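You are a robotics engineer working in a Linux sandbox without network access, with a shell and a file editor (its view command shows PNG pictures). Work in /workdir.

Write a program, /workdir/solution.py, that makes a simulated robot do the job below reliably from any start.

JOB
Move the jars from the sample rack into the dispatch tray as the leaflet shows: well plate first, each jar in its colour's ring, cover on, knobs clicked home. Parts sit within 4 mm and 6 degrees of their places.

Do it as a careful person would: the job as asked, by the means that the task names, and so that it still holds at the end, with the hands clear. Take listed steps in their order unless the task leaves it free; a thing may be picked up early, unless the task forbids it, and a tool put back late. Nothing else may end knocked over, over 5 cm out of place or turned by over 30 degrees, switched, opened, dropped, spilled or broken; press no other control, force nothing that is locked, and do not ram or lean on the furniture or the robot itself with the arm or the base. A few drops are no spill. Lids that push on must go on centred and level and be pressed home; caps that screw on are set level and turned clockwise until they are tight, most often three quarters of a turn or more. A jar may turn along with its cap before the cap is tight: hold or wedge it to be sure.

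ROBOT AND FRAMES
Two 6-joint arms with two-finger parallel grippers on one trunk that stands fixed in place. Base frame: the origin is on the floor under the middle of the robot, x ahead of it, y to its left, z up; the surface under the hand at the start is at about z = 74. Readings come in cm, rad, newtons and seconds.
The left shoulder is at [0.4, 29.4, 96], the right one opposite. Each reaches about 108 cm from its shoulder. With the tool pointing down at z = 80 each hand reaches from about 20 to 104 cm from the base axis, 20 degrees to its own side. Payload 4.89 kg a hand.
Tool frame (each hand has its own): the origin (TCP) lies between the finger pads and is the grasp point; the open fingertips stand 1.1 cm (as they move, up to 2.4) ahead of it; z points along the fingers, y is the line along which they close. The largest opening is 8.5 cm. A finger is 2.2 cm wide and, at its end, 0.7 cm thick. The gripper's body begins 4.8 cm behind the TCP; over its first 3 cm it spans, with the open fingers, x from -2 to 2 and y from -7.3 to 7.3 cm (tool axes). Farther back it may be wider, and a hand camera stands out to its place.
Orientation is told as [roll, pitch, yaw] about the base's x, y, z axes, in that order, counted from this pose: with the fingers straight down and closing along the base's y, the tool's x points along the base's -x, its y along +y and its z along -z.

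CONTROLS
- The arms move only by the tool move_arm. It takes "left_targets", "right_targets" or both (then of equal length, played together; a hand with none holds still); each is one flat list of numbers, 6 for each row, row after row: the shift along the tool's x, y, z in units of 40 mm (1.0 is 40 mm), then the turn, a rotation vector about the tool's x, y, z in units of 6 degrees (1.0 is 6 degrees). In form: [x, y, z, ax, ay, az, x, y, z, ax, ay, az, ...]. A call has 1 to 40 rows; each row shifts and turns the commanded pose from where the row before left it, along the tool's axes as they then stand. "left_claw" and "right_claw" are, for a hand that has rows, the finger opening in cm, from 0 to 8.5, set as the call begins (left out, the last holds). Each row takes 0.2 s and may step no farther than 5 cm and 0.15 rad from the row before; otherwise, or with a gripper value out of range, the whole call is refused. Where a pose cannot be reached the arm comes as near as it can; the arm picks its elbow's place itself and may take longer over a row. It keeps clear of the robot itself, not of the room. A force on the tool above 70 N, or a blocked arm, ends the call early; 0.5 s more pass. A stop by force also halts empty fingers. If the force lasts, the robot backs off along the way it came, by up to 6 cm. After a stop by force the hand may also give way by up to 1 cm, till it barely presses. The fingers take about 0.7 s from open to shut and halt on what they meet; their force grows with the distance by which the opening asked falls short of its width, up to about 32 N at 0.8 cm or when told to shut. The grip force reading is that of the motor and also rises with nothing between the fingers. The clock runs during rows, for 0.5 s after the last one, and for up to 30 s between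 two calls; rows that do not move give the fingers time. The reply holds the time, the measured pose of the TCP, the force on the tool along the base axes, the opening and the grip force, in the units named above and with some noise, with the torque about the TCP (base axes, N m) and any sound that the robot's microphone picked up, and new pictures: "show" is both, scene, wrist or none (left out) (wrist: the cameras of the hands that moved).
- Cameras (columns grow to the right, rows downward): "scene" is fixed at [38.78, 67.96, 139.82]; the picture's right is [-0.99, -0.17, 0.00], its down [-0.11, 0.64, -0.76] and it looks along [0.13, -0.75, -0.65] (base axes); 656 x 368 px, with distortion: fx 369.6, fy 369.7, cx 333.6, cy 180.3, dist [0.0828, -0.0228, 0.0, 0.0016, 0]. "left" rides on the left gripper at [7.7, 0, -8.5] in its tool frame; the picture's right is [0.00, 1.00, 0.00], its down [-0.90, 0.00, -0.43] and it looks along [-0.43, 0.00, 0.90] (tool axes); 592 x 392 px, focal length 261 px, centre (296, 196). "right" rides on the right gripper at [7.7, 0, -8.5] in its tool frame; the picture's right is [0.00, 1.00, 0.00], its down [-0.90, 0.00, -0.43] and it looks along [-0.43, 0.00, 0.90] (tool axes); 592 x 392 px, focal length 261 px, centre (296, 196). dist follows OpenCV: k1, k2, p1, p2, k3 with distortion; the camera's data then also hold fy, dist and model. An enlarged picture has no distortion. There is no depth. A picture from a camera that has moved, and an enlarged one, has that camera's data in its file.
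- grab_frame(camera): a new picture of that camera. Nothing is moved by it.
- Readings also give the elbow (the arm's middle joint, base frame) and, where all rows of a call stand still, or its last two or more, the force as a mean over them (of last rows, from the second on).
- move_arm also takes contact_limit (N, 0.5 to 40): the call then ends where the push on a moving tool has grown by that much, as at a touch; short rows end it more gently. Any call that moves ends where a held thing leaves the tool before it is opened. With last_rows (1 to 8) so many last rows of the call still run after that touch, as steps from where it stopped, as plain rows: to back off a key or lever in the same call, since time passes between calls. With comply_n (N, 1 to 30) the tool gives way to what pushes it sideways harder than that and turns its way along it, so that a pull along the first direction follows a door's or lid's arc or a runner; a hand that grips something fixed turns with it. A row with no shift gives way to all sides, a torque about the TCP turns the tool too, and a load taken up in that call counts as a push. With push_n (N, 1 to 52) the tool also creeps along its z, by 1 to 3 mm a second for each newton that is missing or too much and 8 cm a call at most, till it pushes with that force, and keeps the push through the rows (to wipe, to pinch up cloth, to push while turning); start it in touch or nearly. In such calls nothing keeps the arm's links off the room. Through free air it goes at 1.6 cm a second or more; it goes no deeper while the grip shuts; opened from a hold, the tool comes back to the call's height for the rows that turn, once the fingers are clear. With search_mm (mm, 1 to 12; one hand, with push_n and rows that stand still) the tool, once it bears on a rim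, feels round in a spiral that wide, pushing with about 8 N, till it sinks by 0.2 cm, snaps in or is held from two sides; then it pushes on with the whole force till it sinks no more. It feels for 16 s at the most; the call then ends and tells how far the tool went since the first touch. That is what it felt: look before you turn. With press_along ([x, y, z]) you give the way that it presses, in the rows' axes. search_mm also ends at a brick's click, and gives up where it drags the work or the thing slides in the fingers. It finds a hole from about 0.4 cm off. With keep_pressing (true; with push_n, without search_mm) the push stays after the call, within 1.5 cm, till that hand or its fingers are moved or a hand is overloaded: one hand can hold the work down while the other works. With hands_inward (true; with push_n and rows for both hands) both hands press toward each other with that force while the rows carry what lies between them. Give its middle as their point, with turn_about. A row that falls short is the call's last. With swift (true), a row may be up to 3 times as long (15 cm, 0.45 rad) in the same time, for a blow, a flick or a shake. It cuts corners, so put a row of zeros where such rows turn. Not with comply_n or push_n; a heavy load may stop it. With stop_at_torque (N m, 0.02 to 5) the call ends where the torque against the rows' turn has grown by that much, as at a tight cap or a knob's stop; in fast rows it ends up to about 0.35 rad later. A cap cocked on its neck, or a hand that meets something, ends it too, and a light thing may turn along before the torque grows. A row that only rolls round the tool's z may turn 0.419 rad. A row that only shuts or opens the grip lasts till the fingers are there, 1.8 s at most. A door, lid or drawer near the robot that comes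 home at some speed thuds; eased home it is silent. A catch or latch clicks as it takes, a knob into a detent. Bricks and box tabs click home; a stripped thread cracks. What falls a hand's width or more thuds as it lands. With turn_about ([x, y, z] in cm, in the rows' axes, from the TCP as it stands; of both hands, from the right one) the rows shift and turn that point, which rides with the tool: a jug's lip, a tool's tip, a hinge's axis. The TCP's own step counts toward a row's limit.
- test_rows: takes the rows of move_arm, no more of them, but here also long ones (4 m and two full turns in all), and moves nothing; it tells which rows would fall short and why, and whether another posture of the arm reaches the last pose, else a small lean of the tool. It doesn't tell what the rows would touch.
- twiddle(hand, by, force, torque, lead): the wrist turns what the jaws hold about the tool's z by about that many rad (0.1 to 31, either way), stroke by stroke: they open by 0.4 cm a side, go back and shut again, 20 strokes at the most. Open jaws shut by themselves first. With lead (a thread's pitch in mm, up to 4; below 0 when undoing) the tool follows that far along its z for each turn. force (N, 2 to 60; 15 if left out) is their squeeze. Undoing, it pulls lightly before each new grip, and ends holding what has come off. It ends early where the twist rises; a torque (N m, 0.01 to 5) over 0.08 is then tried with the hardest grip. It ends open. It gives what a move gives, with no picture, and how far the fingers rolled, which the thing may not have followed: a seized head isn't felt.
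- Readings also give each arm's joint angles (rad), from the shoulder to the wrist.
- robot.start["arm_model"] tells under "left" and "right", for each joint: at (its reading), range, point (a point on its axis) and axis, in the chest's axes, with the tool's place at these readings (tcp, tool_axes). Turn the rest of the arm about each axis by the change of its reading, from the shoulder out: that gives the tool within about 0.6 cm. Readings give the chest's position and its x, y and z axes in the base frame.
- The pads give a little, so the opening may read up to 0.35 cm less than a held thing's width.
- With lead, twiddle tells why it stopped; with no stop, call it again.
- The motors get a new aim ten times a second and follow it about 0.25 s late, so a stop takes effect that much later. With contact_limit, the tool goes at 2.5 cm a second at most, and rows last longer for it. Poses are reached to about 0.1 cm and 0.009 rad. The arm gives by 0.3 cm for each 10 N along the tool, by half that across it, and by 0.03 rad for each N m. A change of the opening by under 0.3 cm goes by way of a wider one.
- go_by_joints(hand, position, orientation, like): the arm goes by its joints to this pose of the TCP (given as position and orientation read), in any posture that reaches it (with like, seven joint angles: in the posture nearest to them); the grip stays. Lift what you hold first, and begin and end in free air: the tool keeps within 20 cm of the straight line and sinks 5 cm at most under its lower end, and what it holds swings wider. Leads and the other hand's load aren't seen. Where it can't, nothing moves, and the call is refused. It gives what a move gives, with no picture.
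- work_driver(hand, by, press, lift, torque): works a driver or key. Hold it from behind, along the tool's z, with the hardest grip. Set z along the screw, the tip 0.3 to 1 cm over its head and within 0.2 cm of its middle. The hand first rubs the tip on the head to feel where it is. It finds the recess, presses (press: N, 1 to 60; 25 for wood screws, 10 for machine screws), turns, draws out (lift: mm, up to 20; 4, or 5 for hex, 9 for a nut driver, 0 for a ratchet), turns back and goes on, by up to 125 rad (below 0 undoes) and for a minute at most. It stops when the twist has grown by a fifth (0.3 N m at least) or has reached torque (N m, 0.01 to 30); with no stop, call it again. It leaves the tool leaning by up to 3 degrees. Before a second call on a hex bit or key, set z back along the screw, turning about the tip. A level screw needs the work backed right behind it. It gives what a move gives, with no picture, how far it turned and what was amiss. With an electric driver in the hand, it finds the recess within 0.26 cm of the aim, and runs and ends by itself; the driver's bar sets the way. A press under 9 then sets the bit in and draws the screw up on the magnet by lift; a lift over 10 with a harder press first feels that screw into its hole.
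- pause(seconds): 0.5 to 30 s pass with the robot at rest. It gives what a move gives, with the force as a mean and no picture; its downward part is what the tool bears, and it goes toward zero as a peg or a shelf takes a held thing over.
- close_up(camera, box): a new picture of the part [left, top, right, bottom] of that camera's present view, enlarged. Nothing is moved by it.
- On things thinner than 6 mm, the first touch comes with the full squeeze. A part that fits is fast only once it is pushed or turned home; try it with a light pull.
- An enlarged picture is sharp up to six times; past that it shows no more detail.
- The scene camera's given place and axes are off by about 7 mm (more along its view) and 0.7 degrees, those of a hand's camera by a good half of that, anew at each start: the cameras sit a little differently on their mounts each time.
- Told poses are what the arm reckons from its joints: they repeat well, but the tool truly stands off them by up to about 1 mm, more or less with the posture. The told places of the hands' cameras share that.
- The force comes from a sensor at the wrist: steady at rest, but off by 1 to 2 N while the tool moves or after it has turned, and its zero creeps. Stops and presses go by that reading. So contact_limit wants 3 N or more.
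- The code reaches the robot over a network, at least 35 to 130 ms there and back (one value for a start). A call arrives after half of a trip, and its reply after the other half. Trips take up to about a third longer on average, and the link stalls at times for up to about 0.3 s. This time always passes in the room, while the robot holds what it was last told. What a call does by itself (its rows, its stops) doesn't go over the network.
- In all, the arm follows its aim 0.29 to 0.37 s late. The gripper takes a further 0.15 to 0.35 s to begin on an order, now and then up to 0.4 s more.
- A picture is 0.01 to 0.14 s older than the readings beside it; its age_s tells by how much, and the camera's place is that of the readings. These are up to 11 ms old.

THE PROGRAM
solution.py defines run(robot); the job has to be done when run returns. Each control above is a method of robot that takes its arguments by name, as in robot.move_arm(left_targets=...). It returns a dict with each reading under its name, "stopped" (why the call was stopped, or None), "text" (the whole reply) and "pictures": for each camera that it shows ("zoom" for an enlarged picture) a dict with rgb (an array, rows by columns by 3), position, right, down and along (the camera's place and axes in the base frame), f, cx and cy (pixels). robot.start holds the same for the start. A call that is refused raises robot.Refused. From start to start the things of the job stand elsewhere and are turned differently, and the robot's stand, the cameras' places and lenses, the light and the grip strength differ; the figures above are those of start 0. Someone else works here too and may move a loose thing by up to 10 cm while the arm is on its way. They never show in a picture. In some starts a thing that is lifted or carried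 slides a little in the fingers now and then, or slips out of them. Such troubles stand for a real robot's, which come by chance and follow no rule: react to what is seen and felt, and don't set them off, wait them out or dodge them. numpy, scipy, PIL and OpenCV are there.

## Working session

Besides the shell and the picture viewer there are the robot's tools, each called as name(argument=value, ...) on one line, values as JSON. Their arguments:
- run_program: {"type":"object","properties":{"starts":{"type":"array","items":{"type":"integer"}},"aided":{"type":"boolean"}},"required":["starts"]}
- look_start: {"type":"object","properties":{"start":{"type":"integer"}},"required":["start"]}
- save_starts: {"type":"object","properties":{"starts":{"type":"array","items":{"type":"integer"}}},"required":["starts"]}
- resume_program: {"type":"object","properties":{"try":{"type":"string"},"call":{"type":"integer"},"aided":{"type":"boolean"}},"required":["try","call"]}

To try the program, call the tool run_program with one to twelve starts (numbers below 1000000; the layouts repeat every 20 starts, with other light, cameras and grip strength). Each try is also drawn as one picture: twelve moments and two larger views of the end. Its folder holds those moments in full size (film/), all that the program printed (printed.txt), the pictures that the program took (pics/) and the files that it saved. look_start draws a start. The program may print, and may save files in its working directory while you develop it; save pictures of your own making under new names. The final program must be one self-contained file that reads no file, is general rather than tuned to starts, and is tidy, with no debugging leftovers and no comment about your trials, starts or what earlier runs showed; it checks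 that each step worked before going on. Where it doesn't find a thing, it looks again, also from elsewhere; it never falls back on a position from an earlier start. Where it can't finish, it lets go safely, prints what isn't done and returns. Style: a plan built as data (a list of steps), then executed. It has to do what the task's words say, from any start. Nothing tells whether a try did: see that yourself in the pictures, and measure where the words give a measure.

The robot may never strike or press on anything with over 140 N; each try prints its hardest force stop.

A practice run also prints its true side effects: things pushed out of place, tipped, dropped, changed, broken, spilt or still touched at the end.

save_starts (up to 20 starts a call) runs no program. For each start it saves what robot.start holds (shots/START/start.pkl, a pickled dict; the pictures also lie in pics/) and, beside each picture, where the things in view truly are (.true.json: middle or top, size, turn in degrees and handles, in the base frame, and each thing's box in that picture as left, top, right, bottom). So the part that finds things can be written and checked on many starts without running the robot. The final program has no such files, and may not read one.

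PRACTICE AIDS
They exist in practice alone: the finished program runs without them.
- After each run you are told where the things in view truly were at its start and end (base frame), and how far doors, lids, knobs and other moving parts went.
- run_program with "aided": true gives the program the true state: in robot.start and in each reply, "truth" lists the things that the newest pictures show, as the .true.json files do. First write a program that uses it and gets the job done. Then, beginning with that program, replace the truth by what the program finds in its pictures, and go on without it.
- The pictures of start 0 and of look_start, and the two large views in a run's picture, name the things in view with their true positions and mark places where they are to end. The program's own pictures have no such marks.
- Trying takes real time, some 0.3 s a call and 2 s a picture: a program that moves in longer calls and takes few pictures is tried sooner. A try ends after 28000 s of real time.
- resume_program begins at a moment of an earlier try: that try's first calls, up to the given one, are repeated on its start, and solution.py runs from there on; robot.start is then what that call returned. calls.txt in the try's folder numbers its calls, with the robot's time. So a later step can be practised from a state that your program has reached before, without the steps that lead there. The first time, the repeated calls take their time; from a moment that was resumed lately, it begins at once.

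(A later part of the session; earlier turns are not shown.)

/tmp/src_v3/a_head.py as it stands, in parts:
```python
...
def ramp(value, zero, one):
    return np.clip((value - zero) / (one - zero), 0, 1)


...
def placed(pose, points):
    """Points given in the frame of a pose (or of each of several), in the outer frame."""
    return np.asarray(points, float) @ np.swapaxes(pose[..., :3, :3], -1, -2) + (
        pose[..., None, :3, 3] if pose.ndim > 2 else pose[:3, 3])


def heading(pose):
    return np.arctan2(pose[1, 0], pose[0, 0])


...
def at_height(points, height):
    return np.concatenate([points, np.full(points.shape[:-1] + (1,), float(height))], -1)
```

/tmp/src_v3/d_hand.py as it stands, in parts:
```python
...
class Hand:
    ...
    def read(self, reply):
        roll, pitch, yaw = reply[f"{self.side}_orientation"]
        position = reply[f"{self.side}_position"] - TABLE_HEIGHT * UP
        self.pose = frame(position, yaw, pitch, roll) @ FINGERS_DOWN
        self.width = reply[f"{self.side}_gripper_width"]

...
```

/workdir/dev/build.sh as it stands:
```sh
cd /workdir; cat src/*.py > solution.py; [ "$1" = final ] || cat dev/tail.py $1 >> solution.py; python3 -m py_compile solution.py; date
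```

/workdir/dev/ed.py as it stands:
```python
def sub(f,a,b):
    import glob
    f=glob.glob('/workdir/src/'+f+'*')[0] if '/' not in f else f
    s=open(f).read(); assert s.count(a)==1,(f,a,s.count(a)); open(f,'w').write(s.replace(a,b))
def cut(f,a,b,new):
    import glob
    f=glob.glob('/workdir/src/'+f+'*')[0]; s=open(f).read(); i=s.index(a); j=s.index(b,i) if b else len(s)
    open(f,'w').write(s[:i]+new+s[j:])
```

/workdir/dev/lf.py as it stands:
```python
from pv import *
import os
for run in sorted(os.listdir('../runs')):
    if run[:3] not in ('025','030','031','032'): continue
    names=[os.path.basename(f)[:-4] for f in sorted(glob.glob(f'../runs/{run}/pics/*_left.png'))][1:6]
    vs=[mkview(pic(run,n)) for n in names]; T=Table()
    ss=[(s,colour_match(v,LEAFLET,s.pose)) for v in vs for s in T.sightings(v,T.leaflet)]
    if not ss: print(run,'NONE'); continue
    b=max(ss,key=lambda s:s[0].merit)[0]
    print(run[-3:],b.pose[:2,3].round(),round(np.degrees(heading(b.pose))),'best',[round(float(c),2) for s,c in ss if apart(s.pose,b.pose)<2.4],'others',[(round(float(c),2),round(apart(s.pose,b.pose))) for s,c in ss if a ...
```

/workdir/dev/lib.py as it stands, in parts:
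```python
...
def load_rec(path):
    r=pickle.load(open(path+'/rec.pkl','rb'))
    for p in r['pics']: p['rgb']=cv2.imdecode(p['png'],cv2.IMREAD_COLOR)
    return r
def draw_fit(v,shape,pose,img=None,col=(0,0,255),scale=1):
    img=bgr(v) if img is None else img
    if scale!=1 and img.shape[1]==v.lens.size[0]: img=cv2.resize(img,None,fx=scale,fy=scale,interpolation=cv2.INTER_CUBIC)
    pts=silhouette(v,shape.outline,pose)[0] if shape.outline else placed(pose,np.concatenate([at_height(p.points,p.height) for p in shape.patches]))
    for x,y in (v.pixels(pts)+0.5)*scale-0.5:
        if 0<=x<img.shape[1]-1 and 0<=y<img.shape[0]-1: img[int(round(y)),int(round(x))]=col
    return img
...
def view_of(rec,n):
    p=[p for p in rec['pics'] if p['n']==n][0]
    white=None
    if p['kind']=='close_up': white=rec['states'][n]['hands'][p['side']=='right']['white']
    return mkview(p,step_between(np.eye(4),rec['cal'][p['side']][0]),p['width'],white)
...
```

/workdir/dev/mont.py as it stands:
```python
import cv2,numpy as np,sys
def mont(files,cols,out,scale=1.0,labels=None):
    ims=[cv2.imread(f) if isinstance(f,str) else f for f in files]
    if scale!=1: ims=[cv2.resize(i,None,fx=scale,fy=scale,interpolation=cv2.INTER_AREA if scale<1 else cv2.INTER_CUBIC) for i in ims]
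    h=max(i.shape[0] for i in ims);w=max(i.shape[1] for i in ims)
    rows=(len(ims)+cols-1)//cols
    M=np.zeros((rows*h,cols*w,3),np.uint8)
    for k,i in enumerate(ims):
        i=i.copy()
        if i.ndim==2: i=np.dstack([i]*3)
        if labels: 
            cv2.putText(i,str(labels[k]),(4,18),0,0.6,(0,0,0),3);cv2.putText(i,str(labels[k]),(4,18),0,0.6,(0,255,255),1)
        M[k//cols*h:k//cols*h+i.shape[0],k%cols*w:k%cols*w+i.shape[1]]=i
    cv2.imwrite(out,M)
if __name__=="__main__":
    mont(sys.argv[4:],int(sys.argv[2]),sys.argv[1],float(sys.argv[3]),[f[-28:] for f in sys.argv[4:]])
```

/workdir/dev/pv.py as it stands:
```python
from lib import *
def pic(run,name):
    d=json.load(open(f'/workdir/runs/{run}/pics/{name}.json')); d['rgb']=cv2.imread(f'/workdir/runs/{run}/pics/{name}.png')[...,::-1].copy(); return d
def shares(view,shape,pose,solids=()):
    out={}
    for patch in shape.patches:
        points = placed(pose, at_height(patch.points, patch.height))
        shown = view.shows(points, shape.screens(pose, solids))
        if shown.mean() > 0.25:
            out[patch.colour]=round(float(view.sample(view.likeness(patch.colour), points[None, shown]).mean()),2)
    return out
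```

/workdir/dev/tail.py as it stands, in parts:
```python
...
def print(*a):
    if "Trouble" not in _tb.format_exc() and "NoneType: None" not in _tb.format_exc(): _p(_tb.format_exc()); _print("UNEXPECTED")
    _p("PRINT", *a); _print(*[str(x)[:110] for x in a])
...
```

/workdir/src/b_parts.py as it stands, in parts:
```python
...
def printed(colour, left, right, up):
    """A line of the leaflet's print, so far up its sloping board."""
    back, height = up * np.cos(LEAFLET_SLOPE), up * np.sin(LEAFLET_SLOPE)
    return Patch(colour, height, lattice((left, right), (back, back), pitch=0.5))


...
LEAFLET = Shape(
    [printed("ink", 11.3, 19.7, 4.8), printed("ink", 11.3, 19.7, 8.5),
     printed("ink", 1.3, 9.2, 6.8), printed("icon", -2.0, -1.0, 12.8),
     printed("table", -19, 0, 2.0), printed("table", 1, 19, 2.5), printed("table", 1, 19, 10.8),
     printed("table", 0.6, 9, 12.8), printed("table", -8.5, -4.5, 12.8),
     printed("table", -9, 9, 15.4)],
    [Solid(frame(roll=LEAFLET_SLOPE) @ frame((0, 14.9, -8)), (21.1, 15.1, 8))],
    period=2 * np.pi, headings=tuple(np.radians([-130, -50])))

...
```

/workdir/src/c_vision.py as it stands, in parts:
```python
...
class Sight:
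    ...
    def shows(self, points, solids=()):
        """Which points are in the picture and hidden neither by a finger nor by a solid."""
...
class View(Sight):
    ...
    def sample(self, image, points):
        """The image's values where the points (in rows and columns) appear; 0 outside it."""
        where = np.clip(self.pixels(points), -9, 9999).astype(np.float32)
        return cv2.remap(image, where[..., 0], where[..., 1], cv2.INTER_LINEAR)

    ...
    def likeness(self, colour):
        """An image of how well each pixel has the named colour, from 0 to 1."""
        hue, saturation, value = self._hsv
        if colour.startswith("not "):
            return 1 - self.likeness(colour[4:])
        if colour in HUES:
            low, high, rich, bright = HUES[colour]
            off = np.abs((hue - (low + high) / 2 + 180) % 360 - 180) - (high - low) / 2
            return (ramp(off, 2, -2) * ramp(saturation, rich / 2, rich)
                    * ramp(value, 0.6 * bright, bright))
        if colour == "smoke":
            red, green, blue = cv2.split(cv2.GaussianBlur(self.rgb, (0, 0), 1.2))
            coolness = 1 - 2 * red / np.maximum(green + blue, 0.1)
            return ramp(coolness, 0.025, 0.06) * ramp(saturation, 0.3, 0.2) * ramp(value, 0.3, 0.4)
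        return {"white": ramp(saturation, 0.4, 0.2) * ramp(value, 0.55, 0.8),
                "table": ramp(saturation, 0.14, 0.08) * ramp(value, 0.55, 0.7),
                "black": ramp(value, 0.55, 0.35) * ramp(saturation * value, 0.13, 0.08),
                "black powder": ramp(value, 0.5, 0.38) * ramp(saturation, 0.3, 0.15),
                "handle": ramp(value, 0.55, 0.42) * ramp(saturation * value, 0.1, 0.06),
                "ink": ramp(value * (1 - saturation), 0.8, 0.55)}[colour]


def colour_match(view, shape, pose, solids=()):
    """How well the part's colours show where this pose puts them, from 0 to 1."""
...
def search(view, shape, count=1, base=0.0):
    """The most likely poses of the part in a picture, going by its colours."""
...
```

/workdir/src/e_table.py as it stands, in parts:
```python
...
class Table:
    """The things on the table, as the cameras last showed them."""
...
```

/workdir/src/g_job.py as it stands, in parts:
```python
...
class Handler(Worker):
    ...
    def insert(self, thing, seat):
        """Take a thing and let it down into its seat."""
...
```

```bash
cd /workdir; grep -v "TRUE\|  #" runs/036_start122/log.txt | head -90 | cut -c1-200
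```

```text
== find the tray and the well plate
> survey ((left),(leaflet,dispatch tray,well plate))
  > take_stock ((view#5,view#7,view#9,view#11,view#13),(leaflet,dispatch tray,well plate,cover,sample rack,red jar,orange jar,yellow jar,green jar,blue jar,purple jar,pink jar,black jar,knob,knob))
  < take_stock  -> (leaflet,dispatch tray,well plate,cover,orange jar,yellow jar,green jar,blue jar,black jar,knob)
       leaflet [55.17 -20.69 0.00 | r0.0 p0.0 y-75.4] 
       dispatch tray [52.97 20.89 0.00 | r0.0 p0.0 y175.9] truth-est [-0.275 -0.29   0.   ]
       well plate [77.48 38.97 0.00 | r0.0 p0.0 y2.5] truth-est [-0.583 -0.374  0.   ]
       cover [84.07 13.28 0.00 | r0.0 p0.0 y92.9] truth-est [-0.173 -0.379  0.   ]
       orange jar [74.34 11.39 0.00 | r0.0 p0.0 y0.0] truth-est [-0.235 -0.387  0.   ]
       yellow jar [84.84 -7.18 0.00 | r0.0 p0.0 y0.0] truth-est [-0.044 -0.015  0.4  ]
       green jar [103.23 -13.28 0.00 | r0.0 p0.0 y0.0] truth-est [ 0.066 -0.016  0.   ]
       blue jar [47.86 -11.33 0.00 | r0.0 p0.0 y-0.0] truth-est [-0.162 -0.565  0.   ]
       black jar [92.27 -14.12 0.00 | r0.0 p0.0 y0.0] truth-est [ 0.13  -0.276  0.   ]
       knob [64.40 10.36 0.00 | r0.0 p0.0 y-0.0] truth-est [-0.503 -0.356  0.   ]
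< survey  -> (view#5,view#7,view#9,view#11,view#13)
> calibrate (left)
    fit view#15 Fit([77.76 39.06 -0.96 | r0.5 p-3.1 y1.9] sup 0.20 shown 1.00 doubt 0.083) moved [ 0.275  0.069 -0.96   0.008 -0.053 -0.01 ]
    fit view#15 Fit([76.39 38.76 -0.07 | r0.4 p0.1 y2.5] sup 1.00 shown 1.00 doubt 0.034) moved [ 0.052  0.022 -0.066  0.007  0.002  0.001]
    fit view#17 Fit([77.17 38.82 -0.34 | r-2.8 p-0.9 y1.4] sup 0.22 shown 1.00 doubt 0.039) moved [-0.323 -0.137 -0.341 -0.049 -0.016 -0.019]
    fit view#17 Fit([76.44 38.87 -0.04 | r0.4 p0.1 y2.5] sup 1.00 shown 1.00 doubt 0.016) moved [ 0.024 -0.003 -0.044  0.007  0.002  0.001]
    fit view#19 Fit([77.21 38.94 -0.14 | r0.7 p-1.8 y2.4] sup 0.18 shown 0.91 doubt 0.038) moved [-0.279 -0.024 -0.144  0.012 -0.032 -0.003]
    fit view#19 Fit([76.46 38.79 -0.07 | r0.4 p0.1 y2.6] sup 0.99 shown 0.93 doubt 0.015) moved [ 0.046  0.019 -0.073  0.007  0.002  0.001]
    fit view#21 Fit([77.34 38.69 0.13 | r0.8 p0.2 y2.0] sup 0.28 shown 0.84 doubt 0.037) moved [-0.156 -0.281  0.127  0.013  0.004 -0.009]
    fit view#21 Fit([77.22 37.96 -0.03 | r-0.5 p-0.1 y2.5] sup 1.00 shown 0.85 doubt 0.017) moved [-0.008  0.004 -0.032 -0.009 -0.002  0.   ]
    fit view#23 Fit([77.31 38.48 -0.06 | r-0.2 p1.3 y2.0] sup 0.26 shown 1.00 doubt 0.037) moved [-0.194 -0.482 -0.063 -0.004  0.023 -0.009]
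    fit view#23 Fit([77.24 37.84 -0.01 | r-0.5 p-0.1 y2.5] sup 1.00 shown 1.00 doubt 0.016) moved [ 0.018 -0.005 -0.013 -0.008 -0.002  0.   ]
   mount [-0.497 -0.133 -0.183  0.006  0.001 -0.011] [76.85 38.48 0.00 | r0.0 p0.0 y3.1]
> take_stock ((view#5,view#7,view#9,view#11,view#13),(leaflet,dispatch tray,cover,sample rack,red jar,orange jar,yellow jar,green jar,blue jar,purple jar,pink jar,black jar,knob,knob))
< take_stock  -> (leaflet,dispatch tray,cover,orange jar,yellow jar,green jar,blue jar,purple jar,black jar,knob)
       leaflet [50.50 -15.36 0.00 | r0.0 p0.0 y-57.4] 
       dispatch tray [52.61 20.47 0.00 | r0.0 p0.0 y176.5] truth-est [0.094 0.129 0.   ]
       cover [83.70 12.80 0.00 | r0.0 p0.0 y93.5] truth-est [0.196 0.096 0.   ]
       orange jar [74.03 10.81 0.00 | r0.0 p0.0 y0.0] truth-est [0.073 0.189 0.   ]
       yellow jar [84.81 -7.70 0.00 | r0.0 p0.0 y0.0] truth-est [-0.008  0.496  0.4  ]
       green jar [103.17 -13.56 0.00 | r0.0 p0.0 y0.0] truth-est [0.127 0.258 0.   ]
       blue jar [47.57 -12.03 0.00 | r0.0 p0.0 y-0.0] truth-est [0.126 0.132 0.   ]
       purple jar [79.26 -7.69 0.00 | r0.0 p0.0 y0.0] truth-est [0.043 0.488 0.4  ]
       black jar [92.25 -14.57 0.00 | r0.0 p0.0 y0.0] truth-est [0.146 0.168 0.   ]
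       knob [63.86 9.81 0.00 | r0.0 p0.0 y0.0] truth-est [0.038 0.188 0.   ]
== set the well plate into the tray
> locate_tray (left)
  > look_at (left,dispatch tray)
  < look_at  -> view#25
    fit view#25 Fit([52.64 20.39 -0.00 | r0.0 p-0.0 y176.4] sup 0.98 shown 1.00 doubt 0.026) moved [-0.041  0.075 -0.     0.    -0.    -0.001]
    bestfit view#25 Fit([52.64 20.39 -0.00 | r0.0 p-0.0 y176.4] sup 0.98 shown 1.00 doubt 0.026) moved [-0.041  0.075 -0.     0.    -0.    -0.001]
< locate_tray  -> view#25
> insert (well plate)
  > fetch (well plate)
    < grasp_for (left,well plate) -> ([76.85 38.48 2.42 | r0.0 p0.0 y47.0],inf)
    > pick (left,well plate)
      > approach (left,well plate)
        < grasp_for (left,well plate) -> ([76.85 38.48 2.42 | r0.0 p0.0 y47.0],inf)
      ! approach the well plate could not be approached
    ! pick the well plate could not be approached
  ! fetch the well plate could not be approached
! insert the well plate could not be approached
PRINT While trying to set the well plate into the tray: the well plate could not be approached.
> locate_tray (left)
  > look_at (left,dispatch tray)
  < look_at  -> view#28
    fit view#28 Fit([52.66 20.39 -0.00 | r0.0 p0.0 y176.5] sup 0.98 shown 1.00 doubt 0.026) moved [-0.016  0.005 -0.     0.     0.     0.001]
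    bestfit view#28 Fit([52.66 20.39 -0.00 | r0.0 p0.0 y176.5] sup 0.98 shown 1.00 doubt 0.026) moved [-0.016  0.005 -0.     0.     0.     0.001]
< locate_tray  -> view#28
> insert (well plate)
  > fetch (well plate)
    > retrieve (well plate)
      > find_leaning (well plate)
        > look_at (left,well plate,(38,32),())
        < look_at  -> view#30
          fit view#30 Fit([76.87 38.44 -0.02 | r0.2 p-0.3 y3.2] sup 0.88 shown 1.00 doubt 0.066) moved [ 0.024 -0.002 -0.025  0.003 -0.006 -0.003]
          fit view#30 Fit([76.87 38.44 -0.03 | r0.1 p-0.3 y3.2] sup 0.88 shown 1.00 doubt 0.066) moved [ 0.025  0.009 -0.025  0.452 -0.005 -0.004]
          fit view#30 Fit([76.87 38.44 -0.02 | r0.2 p-0.3 y3.2] sup 0.88 shown 1.00 doubt 0.066) moved [ 0.024 -0.01  -0.021 -0.447 -0.006 -0.001]
          fit view#30 Fit([76.87 38.44 -0.03 | r0.1 p-0.4 y3.2] sup 0.88 shown 1.00 doubt 0.066) moved [ 0.019 -0.002 -0.031  0.002  0.194 -0.003]
          fit view#30 Fit([76.87 38.44 -0.03 | r0.1 p-0.4 y3.2] sup 0.88 shown 1.00 doubt 0.066) moved [ 0.019  0.011 -0.03   0.45   0.191  0.041]
          fit view#30 Fit([76.87 38.44 -0.03 | r0.2 p-0.4 y3.2] sup 0.88 shown 1.00 doubt 0.066) moved [ 0.019 -0.014 -0.026 -0.445  0.19  -0.046]
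          fit view#30 Fit([76.87 38.44 -0.02 | r0.2 p-0.3 y3.2] sup 0.88 shown 1.00 doubt 0.066) moved [ 0.027 -0.001 -0.018  0.003 -0.206 -0.002]
          fit view#30 Fit([76.87 38.44 -0.02 | r0.1 p-0.3 y3.2] sup 0.88 shown 1.00 doubt 0.066) moved [ 0.029  0.006 -0.019  0.451 -0.202 -0.049]
          fit view#30 Fit([76.87 38.44 -0.02 | r0.2 p-0.3 y3.2] sup 0.88 shown 1.00 doubt 0.066) moved [ 0.026 -0.006 -0.014 -0.445 -0.203  0.044]
          fit view#30 Fit([76.87 38.44 -0.01 | r0.2 p-0.3 y3.2] sup 0.88 shown 1.00 doubt 0.066) moved [ 0.741 -0.49  -2.01   0.003 -0.005 -0.003]
          fit view#30 Fit([76.87 38.44 -0.02 | r0.1 p-0.3 y3.2] sup 0.88 shown 1.00 doubt 0.066) moved [ 0.743  0.433 -2.029  0.452 -0.005 -0.004]
          fit view#30 Fit([76.86 38.44 -0.00 | r0.2 p-0.3 y3.2] sup 0.87 shown 1.00 doubt 0.066) moved [ 0.738 -1.311 -1.593 -0.446 -0.006 -0.001]
          fit view#30 Fit([76.87 38.44 -0.01 | r0.2 p-0.3 y3.2] sup 0.88 shown 1.00 doubt 0.066) moved [ 0.328 -0.491 -2.122  0.003  0.194 -0.003]
          fit view#30 Fit([76.87 38.44 -0.02 | r0.1 p-0.3 y3.2] sup 0.88 shown 1.00 doubt 0.066) moved [ 0.329  0.48  -2.13   0.45   0.192  0.041]
          fit view#30 Fit([76.87 38.44 -0.01 | r0.2 p-0.3 y3.2] sup 0.87 shown 1.00 doubt 0.066) moved [ 0.326 -1.36  -1.693 -0.445  0.191 -0.047]
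          fit view#30 Fit([76.86 38.44 -0.01 | r0.2 p-0.3 y3.2] sup 0.88 shown 1.00 doubt 0.066) moved [ 1.123 -0.489 -1.82   0.003 -0.205 -0.002]
          fit view#30 Fit([76.87 38.44 -0.01 | r0.1 p-0.3 y3.2] sup 0.88 shown 1.00 doubt 0.066) moved [ 1.126  0.351 -1.857  0.451 -0.201 -0.049]
          fit view#30 Fit([76.86 38.45 -0.00 | r0.2 p-0.3 y3.2] sup 0.87 shown 1.00 doubt 0.066) moved [ 1.12  -1.227 -1.423 -0.444 -0.202  0.044]
          fit view#30 Fit([76.87 38.44 -0.02 | r0.2 p-0.3 y3.2] sup 0.88 shown 1.00 doubt 0.066) moved [ 0. -0. -0. -0. -0. -0.]
          fit view#30 Fit([76.87 38.44 -0.02 | r0.2 p-0.3 y3.2] sup 0.88 shown 1.00 doubt 0.066) moved [ 0. -0. -0. -0. -0. -0.]
          fit view#30 Fit([76.87 38.44 -0.02 | r0.2 p-0.3 y3.2] sup 0.88 shown 1.00 doubt 0.066) moved [ 0. -0. -0.  0. -0.  0.]
```

```bash
cd /workdir/dev; cat > /tmp/q.py <<'E'
import sys; sys.path.insert(0,'/workdir/dev')
from lib import *
rec=load_rec('/workdir/runs/036_start122'); T=Table()
imgs=[]
for n in (5,7,9,11,13):
    v=view_of(rec,n); img=(v.rgb*220).clip(0,255).astype(np.uint8)[...,::-1].copy()
    print(n,v.white)
    for pose in search(v,LEAFLET,2):
        pts=np.concatenate([at_height(p.points,p.height) for p in LEAFLET.patches])
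        sh=[ (round(float(v.sample(v.likeness(p.colour), placed(pose, at_height(p.points, p.height))[None]).mean()),2)) for p in LEAFLET.patches]
        print('  ',pose[:2,3],np.degrees(heading(pose)),colour_match(v,LEAFLET,pose), v.shows(placed(pose,pts)).mean(), sh)
        img=draw_fit(v,LEAFLET,pose,img)
    imgs.append(img)
imgs.append(imgs[-1]*0)
cv2.imwrite('/tmp/q.png',np.vstack([np.hstack(imgs[:3]),np.hstack(imgs[3:])]))
E
python3 /tmp/q.py; python3 lf.py
```

```text
5 [235.906 263.221 240.872]
   [80.073 19.612] -127.5655956006883 0.60736173 0.5879828326180258 [1.0, 1.0, 0.6, 0.15, 1.0, 0.46, 0.51, 0.8, 0.55, 0.33]
   [80.236 29.888] -117.53816795590458 0.56474334 0.9012875536480687 [0.32, 0.79, 0.21, 0.2, 0.79, 0.94, 0.92, 0.81, 0.96, 0.22]
7 [231.404 256.274 230.322]
   [88.344 18.089] -46.54348843196696 0.6908268 0.8669527896995708 [0.99, 0.38, 0.36, 0.4, 0.94, 0.49, 1.0, 0.78, 0.83, 0.93]
   [59.54  34.548] -91.13754599582091 0.60445774 1.0 [1.0, 0.92, 0.26, 0.33, 0.89, 0.37, 0.89, 0.92, 0.62, 0.49]
9 [236.83  263.144 238.026]
   [64.164 34.864] -98.01463108682172 0.59391314 1.0 [0.93, 1.0, 0.14, 0.9, 0.63, 0.32, 0.83, 0.59, 0.93, 0.51]
   [108.417   3.825] -49.20578891411461 0.6513821 0.6781115879828327 [1.0, 0.88, 0.45, 0.51, 0.49, 0.12, 0.47, 0.78, 0.82, 0.96]
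11 [239.197 264.826 237.977]
   [83.578  3.992] -118.48764087354995 0.5105002 0.9356223175965666 [0.77, 0.9, 0.28, 0.41, 0.81, 0.45, 0.52, 0.43, 0.53, 0.29]
   [85.317 -8.408] -61.42797034197745 0.43861708 0.7467811158798283 [1.0, 0.82, 0.2, 0.34, 0.79, 0.24, 0.53, 0.72, 0.28, 0.44]
13 [234.738 261.635 239.628]
   [ 50.497 -15.356] -57.40183998926969 0.7678296 0.6180257510729614 [0.87, 1.0, 0.81, 0.63, 0.85, 0.74, 0.03, 0.06, 1.0, 0.33]
   [ 52.156 -16.123] -64.00421446647795 0.7593544 0.6394849785407726 [1.0, 1.0, 1.0, 0.99, 0.97, 0.7, 0.0, 0.0, 0.71, 0.13]
100 [76.  9.] -88 best [0.96, 0.86, 0.98, 0.83, 0.92, 0.93] others []
101 [86. 32.] -86 best [0.97, 0.97, 0.85, 0.85] others []
102 [93. 14.] -88 best [0.92, 0.96, 0.95] others [(0.94, 3), (0.76, 51), (0.82, 25)]
103 [77. 20.] -88 best [0.91, 0.93, 0.93, 0.96] others [(0.76, 14)]
104 [77. 29.] -90 best [0.97, 0.97, 0.96, 0.94, 0.95] others []
105 [76. 18.] -94 best [0.97, 0.95, 0.97, 0.98, 0.93] others []
106 [78. 13.] -91 best [0.94, 0.98, 0.96, 0.99, 0.98] others [(0.91, 3), (0.77, 36)]
107 [75. 13.] -92 best [0.94, 0.95, 0.99, 0.95, 0.94, 0.88] others [(0.77, 15)]
108 [77. 20.] -85 best [0.77, 0.94, 0.96, 0.91] others [(0.78, 13)]
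109 [83. 20.] -89 best [0.84, 0.93, 0.94] others []
110 [81. 14.] -90 best [0.97, 0.97, 0.85] others []
111 [82.  9.] -87 best [0.97, 0.95, 0.97, 0.96, 0.95] others []
112 [91. 23.] -90 best [0.88, 0.91, 0.96, 0.95, 0.97] others [(0.8, 64)]
113 [86. 19.] -90 best [0.9, 0.94, 0.94, 0.93] others []
114 [78. 17.] -88 best [0.88, 0.86, 0.95, 0.96, 0.97, 0.94, 0.87] others []
115 [86. 14.] -93 best [0.96, 0.96, 0.97] others [(0.79, 38)]
116 [77.  6.] -88 best [0.84, 0.94, 0.99, 0.98, 0.98, 0.98, 0.98] others []
117 [75. 17.] -88 best [0.92, 0.94, 0.95, 0.93, 0.98, 0.97, 0.95, 0.96] others []
118 [82. 17.] -88 best [0.89, 0.95, 0.95, 0.93] others []
119 [82. 19.] -92 best [0.98, 0.98, 0.97, 0.97, 0.97] others [(0.84, 16)]
120 [75. 10.] -88 best [0.91, 0.91, 0.99, 0.98, 0.99] others []
121 [85. 31.] -84 best [0.95, 0.97, 0.85] others [(0.8, 20)]
122 [93. 14.] -88 best [0.87, 0.95, 0.92] others [(0.81, 51)]
123 [77. 20.] -87 best [0.99, 0.99, 0.94, 0.98, 0.94] others []
124 [77. 29.] -90 best [0.98, 0.97, 0.95, 0.94, 0.92] others [(0.82, 19)]
125 [76. 18.] -94 best [0.99, 0.98, 0.95, 0.98, 0.89] others [(0.8, 7)]
126 [77. 13.] -92 best [0.95, 0.99, 0.96, 0.96, 0.94, 0.96] others [(0.9, 3)]
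```

View /tmp/q.png

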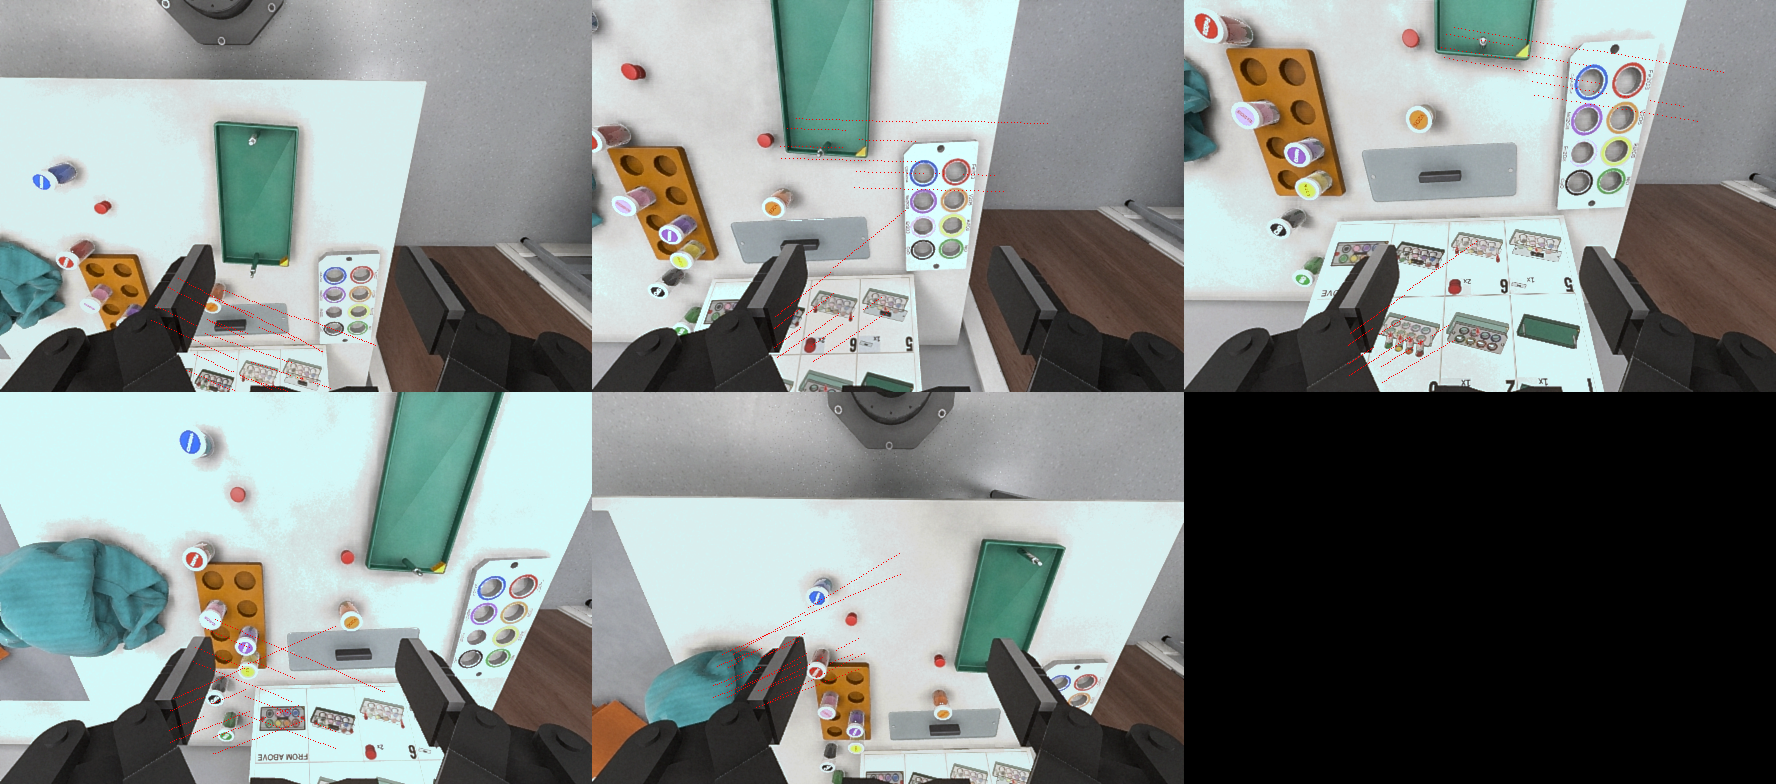

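```bash
cd /workdir/dev; grep -n '"table"' ../src/*.py; python3 - <<'E'
from ed import sub
sub('c_','''"table": ramp(saturation, 0.14, 0.08) * ramp(value, 0.55, 0.7),''','''"paper": ramp(saturation, 0.22, 0.14) * ramp(value, 0.55, 0.7),''')
s=open('/workdir/src/b_parts.py').read().replace('printed("table"','printed("paper"')
s=s.replace('''period=2 * np.pi, headings=tuple(np.radians([-130, -50])))''','''period=2 * np.pi, headings=tuple(np.radians([-130, -50])), certainty=0.82)''')
open('/workdir/src/b_parts.py','w').write(s)
E
python3 /tmp/q.py | cut -c1-80; sed -i 's/T=Table()/T=Table(); T.leaflet.shape=LEAFLET._replace(certainty=0.72)/' lf.py; python3 lf.py
```

```text
../src/b_parts.py:214:     printed("table", -19, 0, 2.0), printed("table", 1, 19, 2.5), printed("table", 1, 19, 10.8),
../src/b_parts.py:215:     printed("table", 0.6, 9, 12.8), printed("table", -8.5, -4.5, 12.8),
../src/b_parts.py:216:     printed("table", -9, 9, 15.4)],
../src/c_vision.py:138:                "table": ramp(saturation, 0.14, 0.08) * ramp(value, 0.55, 0.7),
5 [235.906 263.221 240.872]
   [79.985 19.478] -126.53023499948715 0.65260077 0.5836909871244635 [1.0, 1.0, 
   [53.066 -8.979] -45.25954210015108 0.60484743 1.0 [0.82, 1.0, 0.34, 0.63, 0.9
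7 [231.404 256.274 230.322]
   [88.305 18.141] -47.51454027955881 0.6463379 0.8412017167381974 [1.0, 0.46, 0
   [59.273 34.468] -90.70368962095243 0.6645276 1.0 [1.0, 0.92, 0.27, 0.33, 0.98
9 [236.83  263.144 238.026]
   [92.321 13.821] -87.0363504765472 0.9231961 0.8583690987124464 [0.86, 0.77, 0
   [92.069 13.089] -80.11113238347126 0.62291753 0.8283261802575107 [0.67, 0.49,
11 [239.197 264.826 237.977]
   [92.751 14.056] -88.46055985301521 0.9186722 0.9227467811158798 [0.96, 0.86, 
   [93.22  14.334] -90.12213745889463 0.90660626 0.9227467811158798 [0.92, 0.87,
13 [234.738 261.635 239.628]
   [ 50.501 -15.372] -57.422290175188195 0.7791408 0.6180257510729614 [0.87, 1.0
   [ 52.166 -16.117] -63.85642991980116 0.7752083 0.6394849785407726 [1.0, 1.0, 
100 [76.  9.] -88 best [0.96, 0.86, 0.98, 0.83, 0.92, 0.93] others []
101 [86. 32.] -86 best [0.97, 0.97, 0.85, 0.85] others []
102 [93. 14.] -88 best [0.92, 0.96, 0.95] others [(0.95, 3), (0.93, 51)]
103 [77. 20.] -88 best [0.91, 0.93, 0.96] others [(0.77, 14)]
104 [77. 29.] -90 best [0.97, 0.97, 0.96, 0.94, 0.95] others []
105 [76. 18.] -94 best [0.97, 0.95, 0.97, 0.98, 0.93] others [(0.77, 6)]
106 [78. 13.] -91 best [0.94, 0.98, 0.96, 0.99, 0.98] others [(0.91, 3)]
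107 [75. 13.] -92 best [0.94, 0.99, 0.95, 0.94, 0.88] others [(0.77, 15)]
108 [77. 20.] -85 best [0.77, 0.94, 0.96, 0.91] others [(0.79, 13)]
109 [83. 20.] -89 best [0.84, 0.93, 0.94] others []
110 [81. 14.] -90 best [0.97, 0.97, 0.85] others []
111 [82.  9.] -87 best [0.97, 0.95, 0.97, 0.96, 0.95] others []
112 [91. 23.] -90 best [0.87, 0.91, 0.96, 0.95, 0.97] others [(0.8, 64)]
113 [86. 20.] -93 best [0.9, 0.94, 0.93] others [(0.76, 38)]
114 [78. 17.] -88 best [0.88, 0.95, 0.96, 0.97, 0.94] others []
115 [86. 14.] -93 best [0.96, 0.96, 0.97] others [(0.79, 38)]
116 [77.  6.] -88 best [0.84, 0.94, 0.99, 0.98, 0.98, 0.98, 0.98] others []
117 [75. 17.] -88 best [0.93, 0.94, 0.95, 0.98, 0.97, 0.95, 0.96] others []
118 [82. 17.] -88 best [0.89, 0.95, 0.95, 0.93] others []
119 [82. 19.] -92 best [0.98, 0.98, 0.97, 0.97, 0.97] others [(0.77, 6)]
120 [75. 10.] -88 best [0.91, 0.91, 0.99, 0.98, 0.99] others []
121 [85. 31.] -84 best [0.95, 0.97, 0.85] others [(0.81, 20)]
122 [93. 14.] -88 best [0.87, 0.95, 0.92] others [(0.83, 51)]
123 [77. 20.] -87 best [0.99, 0.99, 0.94, 0.98, 0.94] others []
124 [77. 29.] -90 best [0.98, 0.97, 0.95, 0.94, 0.92] others [(0.82, 19)]
125 [76. 18.] -94 best [0.99, 0.98, 0.95, 0.98] others [(0.81, 7)]
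126 [77. 13.] -92 best [0.95, 0.99, 0.96, 0.96, 0.94, 0.96] others [(0.9, 3), (0.76, 35)]
```

```bash
cd /workdir/dev; python3 - <<'E'
from ed import sub
sub('b_','''     printed("paper", -9, 9, 15.4)],''','''     printed("paper", -9, 9, 15.4), printed("not cloth", 11.3, 19.7, 6.6)],''')
E
python3 /tmp/q.py | cut -c1-80; python3 lf.py
```

```text
5 [235.906 263.221 240.872]
   [80.223 30.008] -118.49357507928525 0.627154 0.9083665338645418 [0.34, 0.83, 
   [42.749 -1.711] -80.49114133592704 0.5474889 0.8844621513944223 [0.18, 0.0, 0
7 [231.404 256.274 230.322]
   [88.334 18.155] -46.09033090309077 0.72397256 0.852589641434263 [0.96, 0.33, 
   [59.273 34.468] -90.70368962095243 0.68968093 1.0 [1.0, 0.92, 0.27, 0.33, 0.9
9 [236.83  263.144 238.026]
   [92.295 13.789] -86.95475514768704 0.929859 0.8565737051792829 [0.86, 0.76, 0
   [92.069 13.089] -80.15267182361825 0.6504272 0.8167330677290837 [0.67, 0.49, 
11 [239.197 264.826 237.977]
   [92.841 14.08 ] -88.35671125264777 0.91113955 0.9282868525896414 [0.87, 0.78,
   [93.225 14.315] -90.12213745889464 0.91475844 0.9282868525896414 [0.92, 0.87,
13 [234.738 261.635 239.628]
   [68.942 24.013] -73.52265137662896 0.7658877 0.749003984063745 [0.52, 0.81, 0
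   [68.001 23.069] -69.62934698638212 0.7777247 0.7689243027888446 [0.51, 0.81, 
100 [76.  9.] -88 best [0.96, 0.88, 0.99, 0.85, 0.93, 0.94] others [(0.77, 4), (0.76, 18)]
101 [86. 32.] -87 best [0.98, 0.97, 0.86, 0.86] others [(0.77, 21)]
102 [93. 14.] -88 best [0.93, 0.97, 0.96] others [(0.87, 27), (0.82, 17), (0.84, 25), (0.84, 25)]
103 [77. 20.] -88 best [0.92, 0.94, 0.96] others [(0.79, 14)]
104 [77. 29.] -90 best [0.97, 0.97, 0.97, 0.97, 0.96] others []
105 [76. 18.] -94 best [0.84, 0.97, 0.98, 0.94] others [(0.77, 6)]
106 [78. 13.] -91 best [0.94, 0.99, 0.96, 0.99, 0.98] others [(0.77, 36)]
107 [75. 13.] -92 best [0.94, 0.98, 0.95, 0.95, 0.89] others [(0.79, 15)]
108 [77. 20.] -85 best [0.79, 0.95, 0.96, 0.92] others [(0.8, 13)]
109 [83. 20.] -89 best [0.86, 0.94, 0.95] others [(0.76, 7), (0.77, 34)]
110 [81. 14.] -90 best [0.98, 0.97, 0.87] others []
111 [82.  9.] -87 best [0.98, 0.95, 0.97, 0.97, 0.95] others [(0.78, 40)]
112 [91. 23.] -90 best [0.91, 0.96, 0.95, 0.97] others [(0.76, 40), (0.85, 3), (0.78, 18), (0.76, 31), (0.82, 64)]
113 [86. 20.] -93 best [0.92, 0.95, 0.94] others [(0.76, 40)]
114 [78. 17.] -88 best [0.89, 0.95, 0.97, 0.97, 0.94] others []
115 [86. 14.] -93 best [0.97, 0.96, 0.97] others [(0.81, 38), (0.76, 40), (0.76, 11)]
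116 [77.  6.] -88 best [0.86, 0.95, 0.99, 0.98, 0.98, 0.98, 0.99] others []
117 [75. 17.] -88 best [0.93, 0.93, 0.95, 0.98, 0.98, 0.96, 0.96] others [(0.77, 25)]
118 [82. 17.] -88 best [0.9, 0.96, 0.95, 0.94] others [(0.77, 37)]
119 [82. 19.] -92 best [0.98, 0.98, 0.97, 0.95, 0.98, 0.98] others []
120 [75. 10.] -89 best [0.92, 0.92, 0.99, 0.98, 0.78, 0.99] others []
121 [85. 31.] -84 best [0.96, 0.97, 0.86] others [(0.82, 20)]
122 [93. 14.] -88 best [0.89, 0.95, 0.93] others [(0.8, 25)]
123 [77. 20.] -87 best [0.99, 0.99, 0.94, 0.95, 0.98, 0.98, 0.95] others []
124 [77. 29.] -90 best [0.98, 0.97, 0.95, 0.95, 0.93] others [(0.84, 19)]
125 [76. 18.] -94 best [0.99, 0.98, 0.96, 0.98] others [(0.82, 7)]
126 [77. 13.] -92 best [0.96, 0.99, 0.96, 0.96, 0.95, 0.97] others [(0.78, 35)]
```

```bash
cd /workdir; sed -i 's/certainty=0.82)/certainty=0.84)/' src/b_parts.py; awk 'length>100' src/*.py; bash dev/build.sh dev/x7.py
```

```text
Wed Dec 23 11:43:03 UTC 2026
```

run_program(starts=[122], aided=true)

```text
start 122: the program ran to its end; ended at 555 s after 288 calls; force stops 0; side effects: none; picture: runs/037_start122/film.png
truly, at the start (base frame, cm): dispatch tray middle [52.7, 20.6, 77.6], turned 177.0 degrees; well plate middle [76.9, 38.6, 74.7], turned 3.0 degrees; red powder jar middle [63.2, -13.8, 76.6], turned -33.0 degrees; orange powder jar middle [74.1, 11.0, 76.6], turned -41.0 degrees; yellow powder jar middle [84.8, -7.2, 77.0], turned 1.0 degrees; green powder jar middle [103.3, -13.3, 76.6], turned 141.0 degrees; blue powder jar middle [47.7, -11.9, 76.6], turned 156.0 degrees; purple powder jar middle [79.3, -7.2, 77.0], turned -22.0 degrees; pink powder jar middle [73.8, -12.7, 77.0], turned -137.0 degrees; black powder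 jar middle [92.4, -14.4, 76.6], turned 136.0 degrees; jar cover middle [83.9, 12.9, 75.3], turned -87.0 degrees; press knob middle [63.9, 10.0, 74.9], turned -91.0 degrees; press knob middle [54.2, -7.2, 74.9], turned 48.0 degrees; teal t-shirt middle [71.9, -33.6, 78.6], its own corners (two of the hem, then the upper outer ends) [[81.7, -37.9, 74.2], [78.5, -36.0, 74.1], [81.5, -29.6, 77.1], [81.5, -31.1, 74.4]], the middle of its top edge [66.0, -31.5, 81.9], 12% lying open; sample rack middle [76.5, -10.0, 74.8], turned 0.0 degrees
truly, at the end (base frame, cm): dispatch tray middle [52.6, 20.5, 77.6], turned 176.0 degrees; well plate middle [52.6, 20.4, 75.4], turned 176.0 degrees; red powder jar middle [60.1, 17.1, 77.3], turned 38.0 degrees; orange powder jar middle [55.0, 17.4, 77.3], turned -56.0 degrees; yellow powder jar middle [49.7, 17.8, 77.3], turned 2.0 degrees; green powder jar middle [44.6, 18.1, 77.3], turned 83.0 degrees; blue powder jar middle [60.4, 22.5, 77.3], turned 172.0 degrees; purple powder jar middle [55.3, 22.9, 77.3], turned -136.0 degrees; pink powder jar middle [50.3, 23.2, 77.3], turned -106.0 degrees; black powder jar middle [44.9, 23.5, 77.3], turned -177.0 degrees; jar cover middle [52.6, 20.4, 81.2], turned -4.0 degrees; press knob middle [64.5, 19.8, 81.2], turned 175.0 degrees; press knob middle [40.7, 21.2, 81.2], turned 75.0 degrees
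light green
While trying to set the well plate into the tray: the well plate has left the fingers.
The tray is packed.
cpu 78 s, 110 pictures, 265 MB
```

```bash
cd /workdir; bash dev/build.sh final; cp solution.py /tmp/final_v4.py; rm -rf /tmp/src_v4; cp -r src /tmp/src_v4; wc -l solution.py; grep -n "truth\|open(\|pickle" solution.py; python3 -m pyflakes solution.py 2>&1 | head
```

```text
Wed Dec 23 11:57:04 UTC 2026
1836 solution.py
python3.13: No module named pyflakes
```

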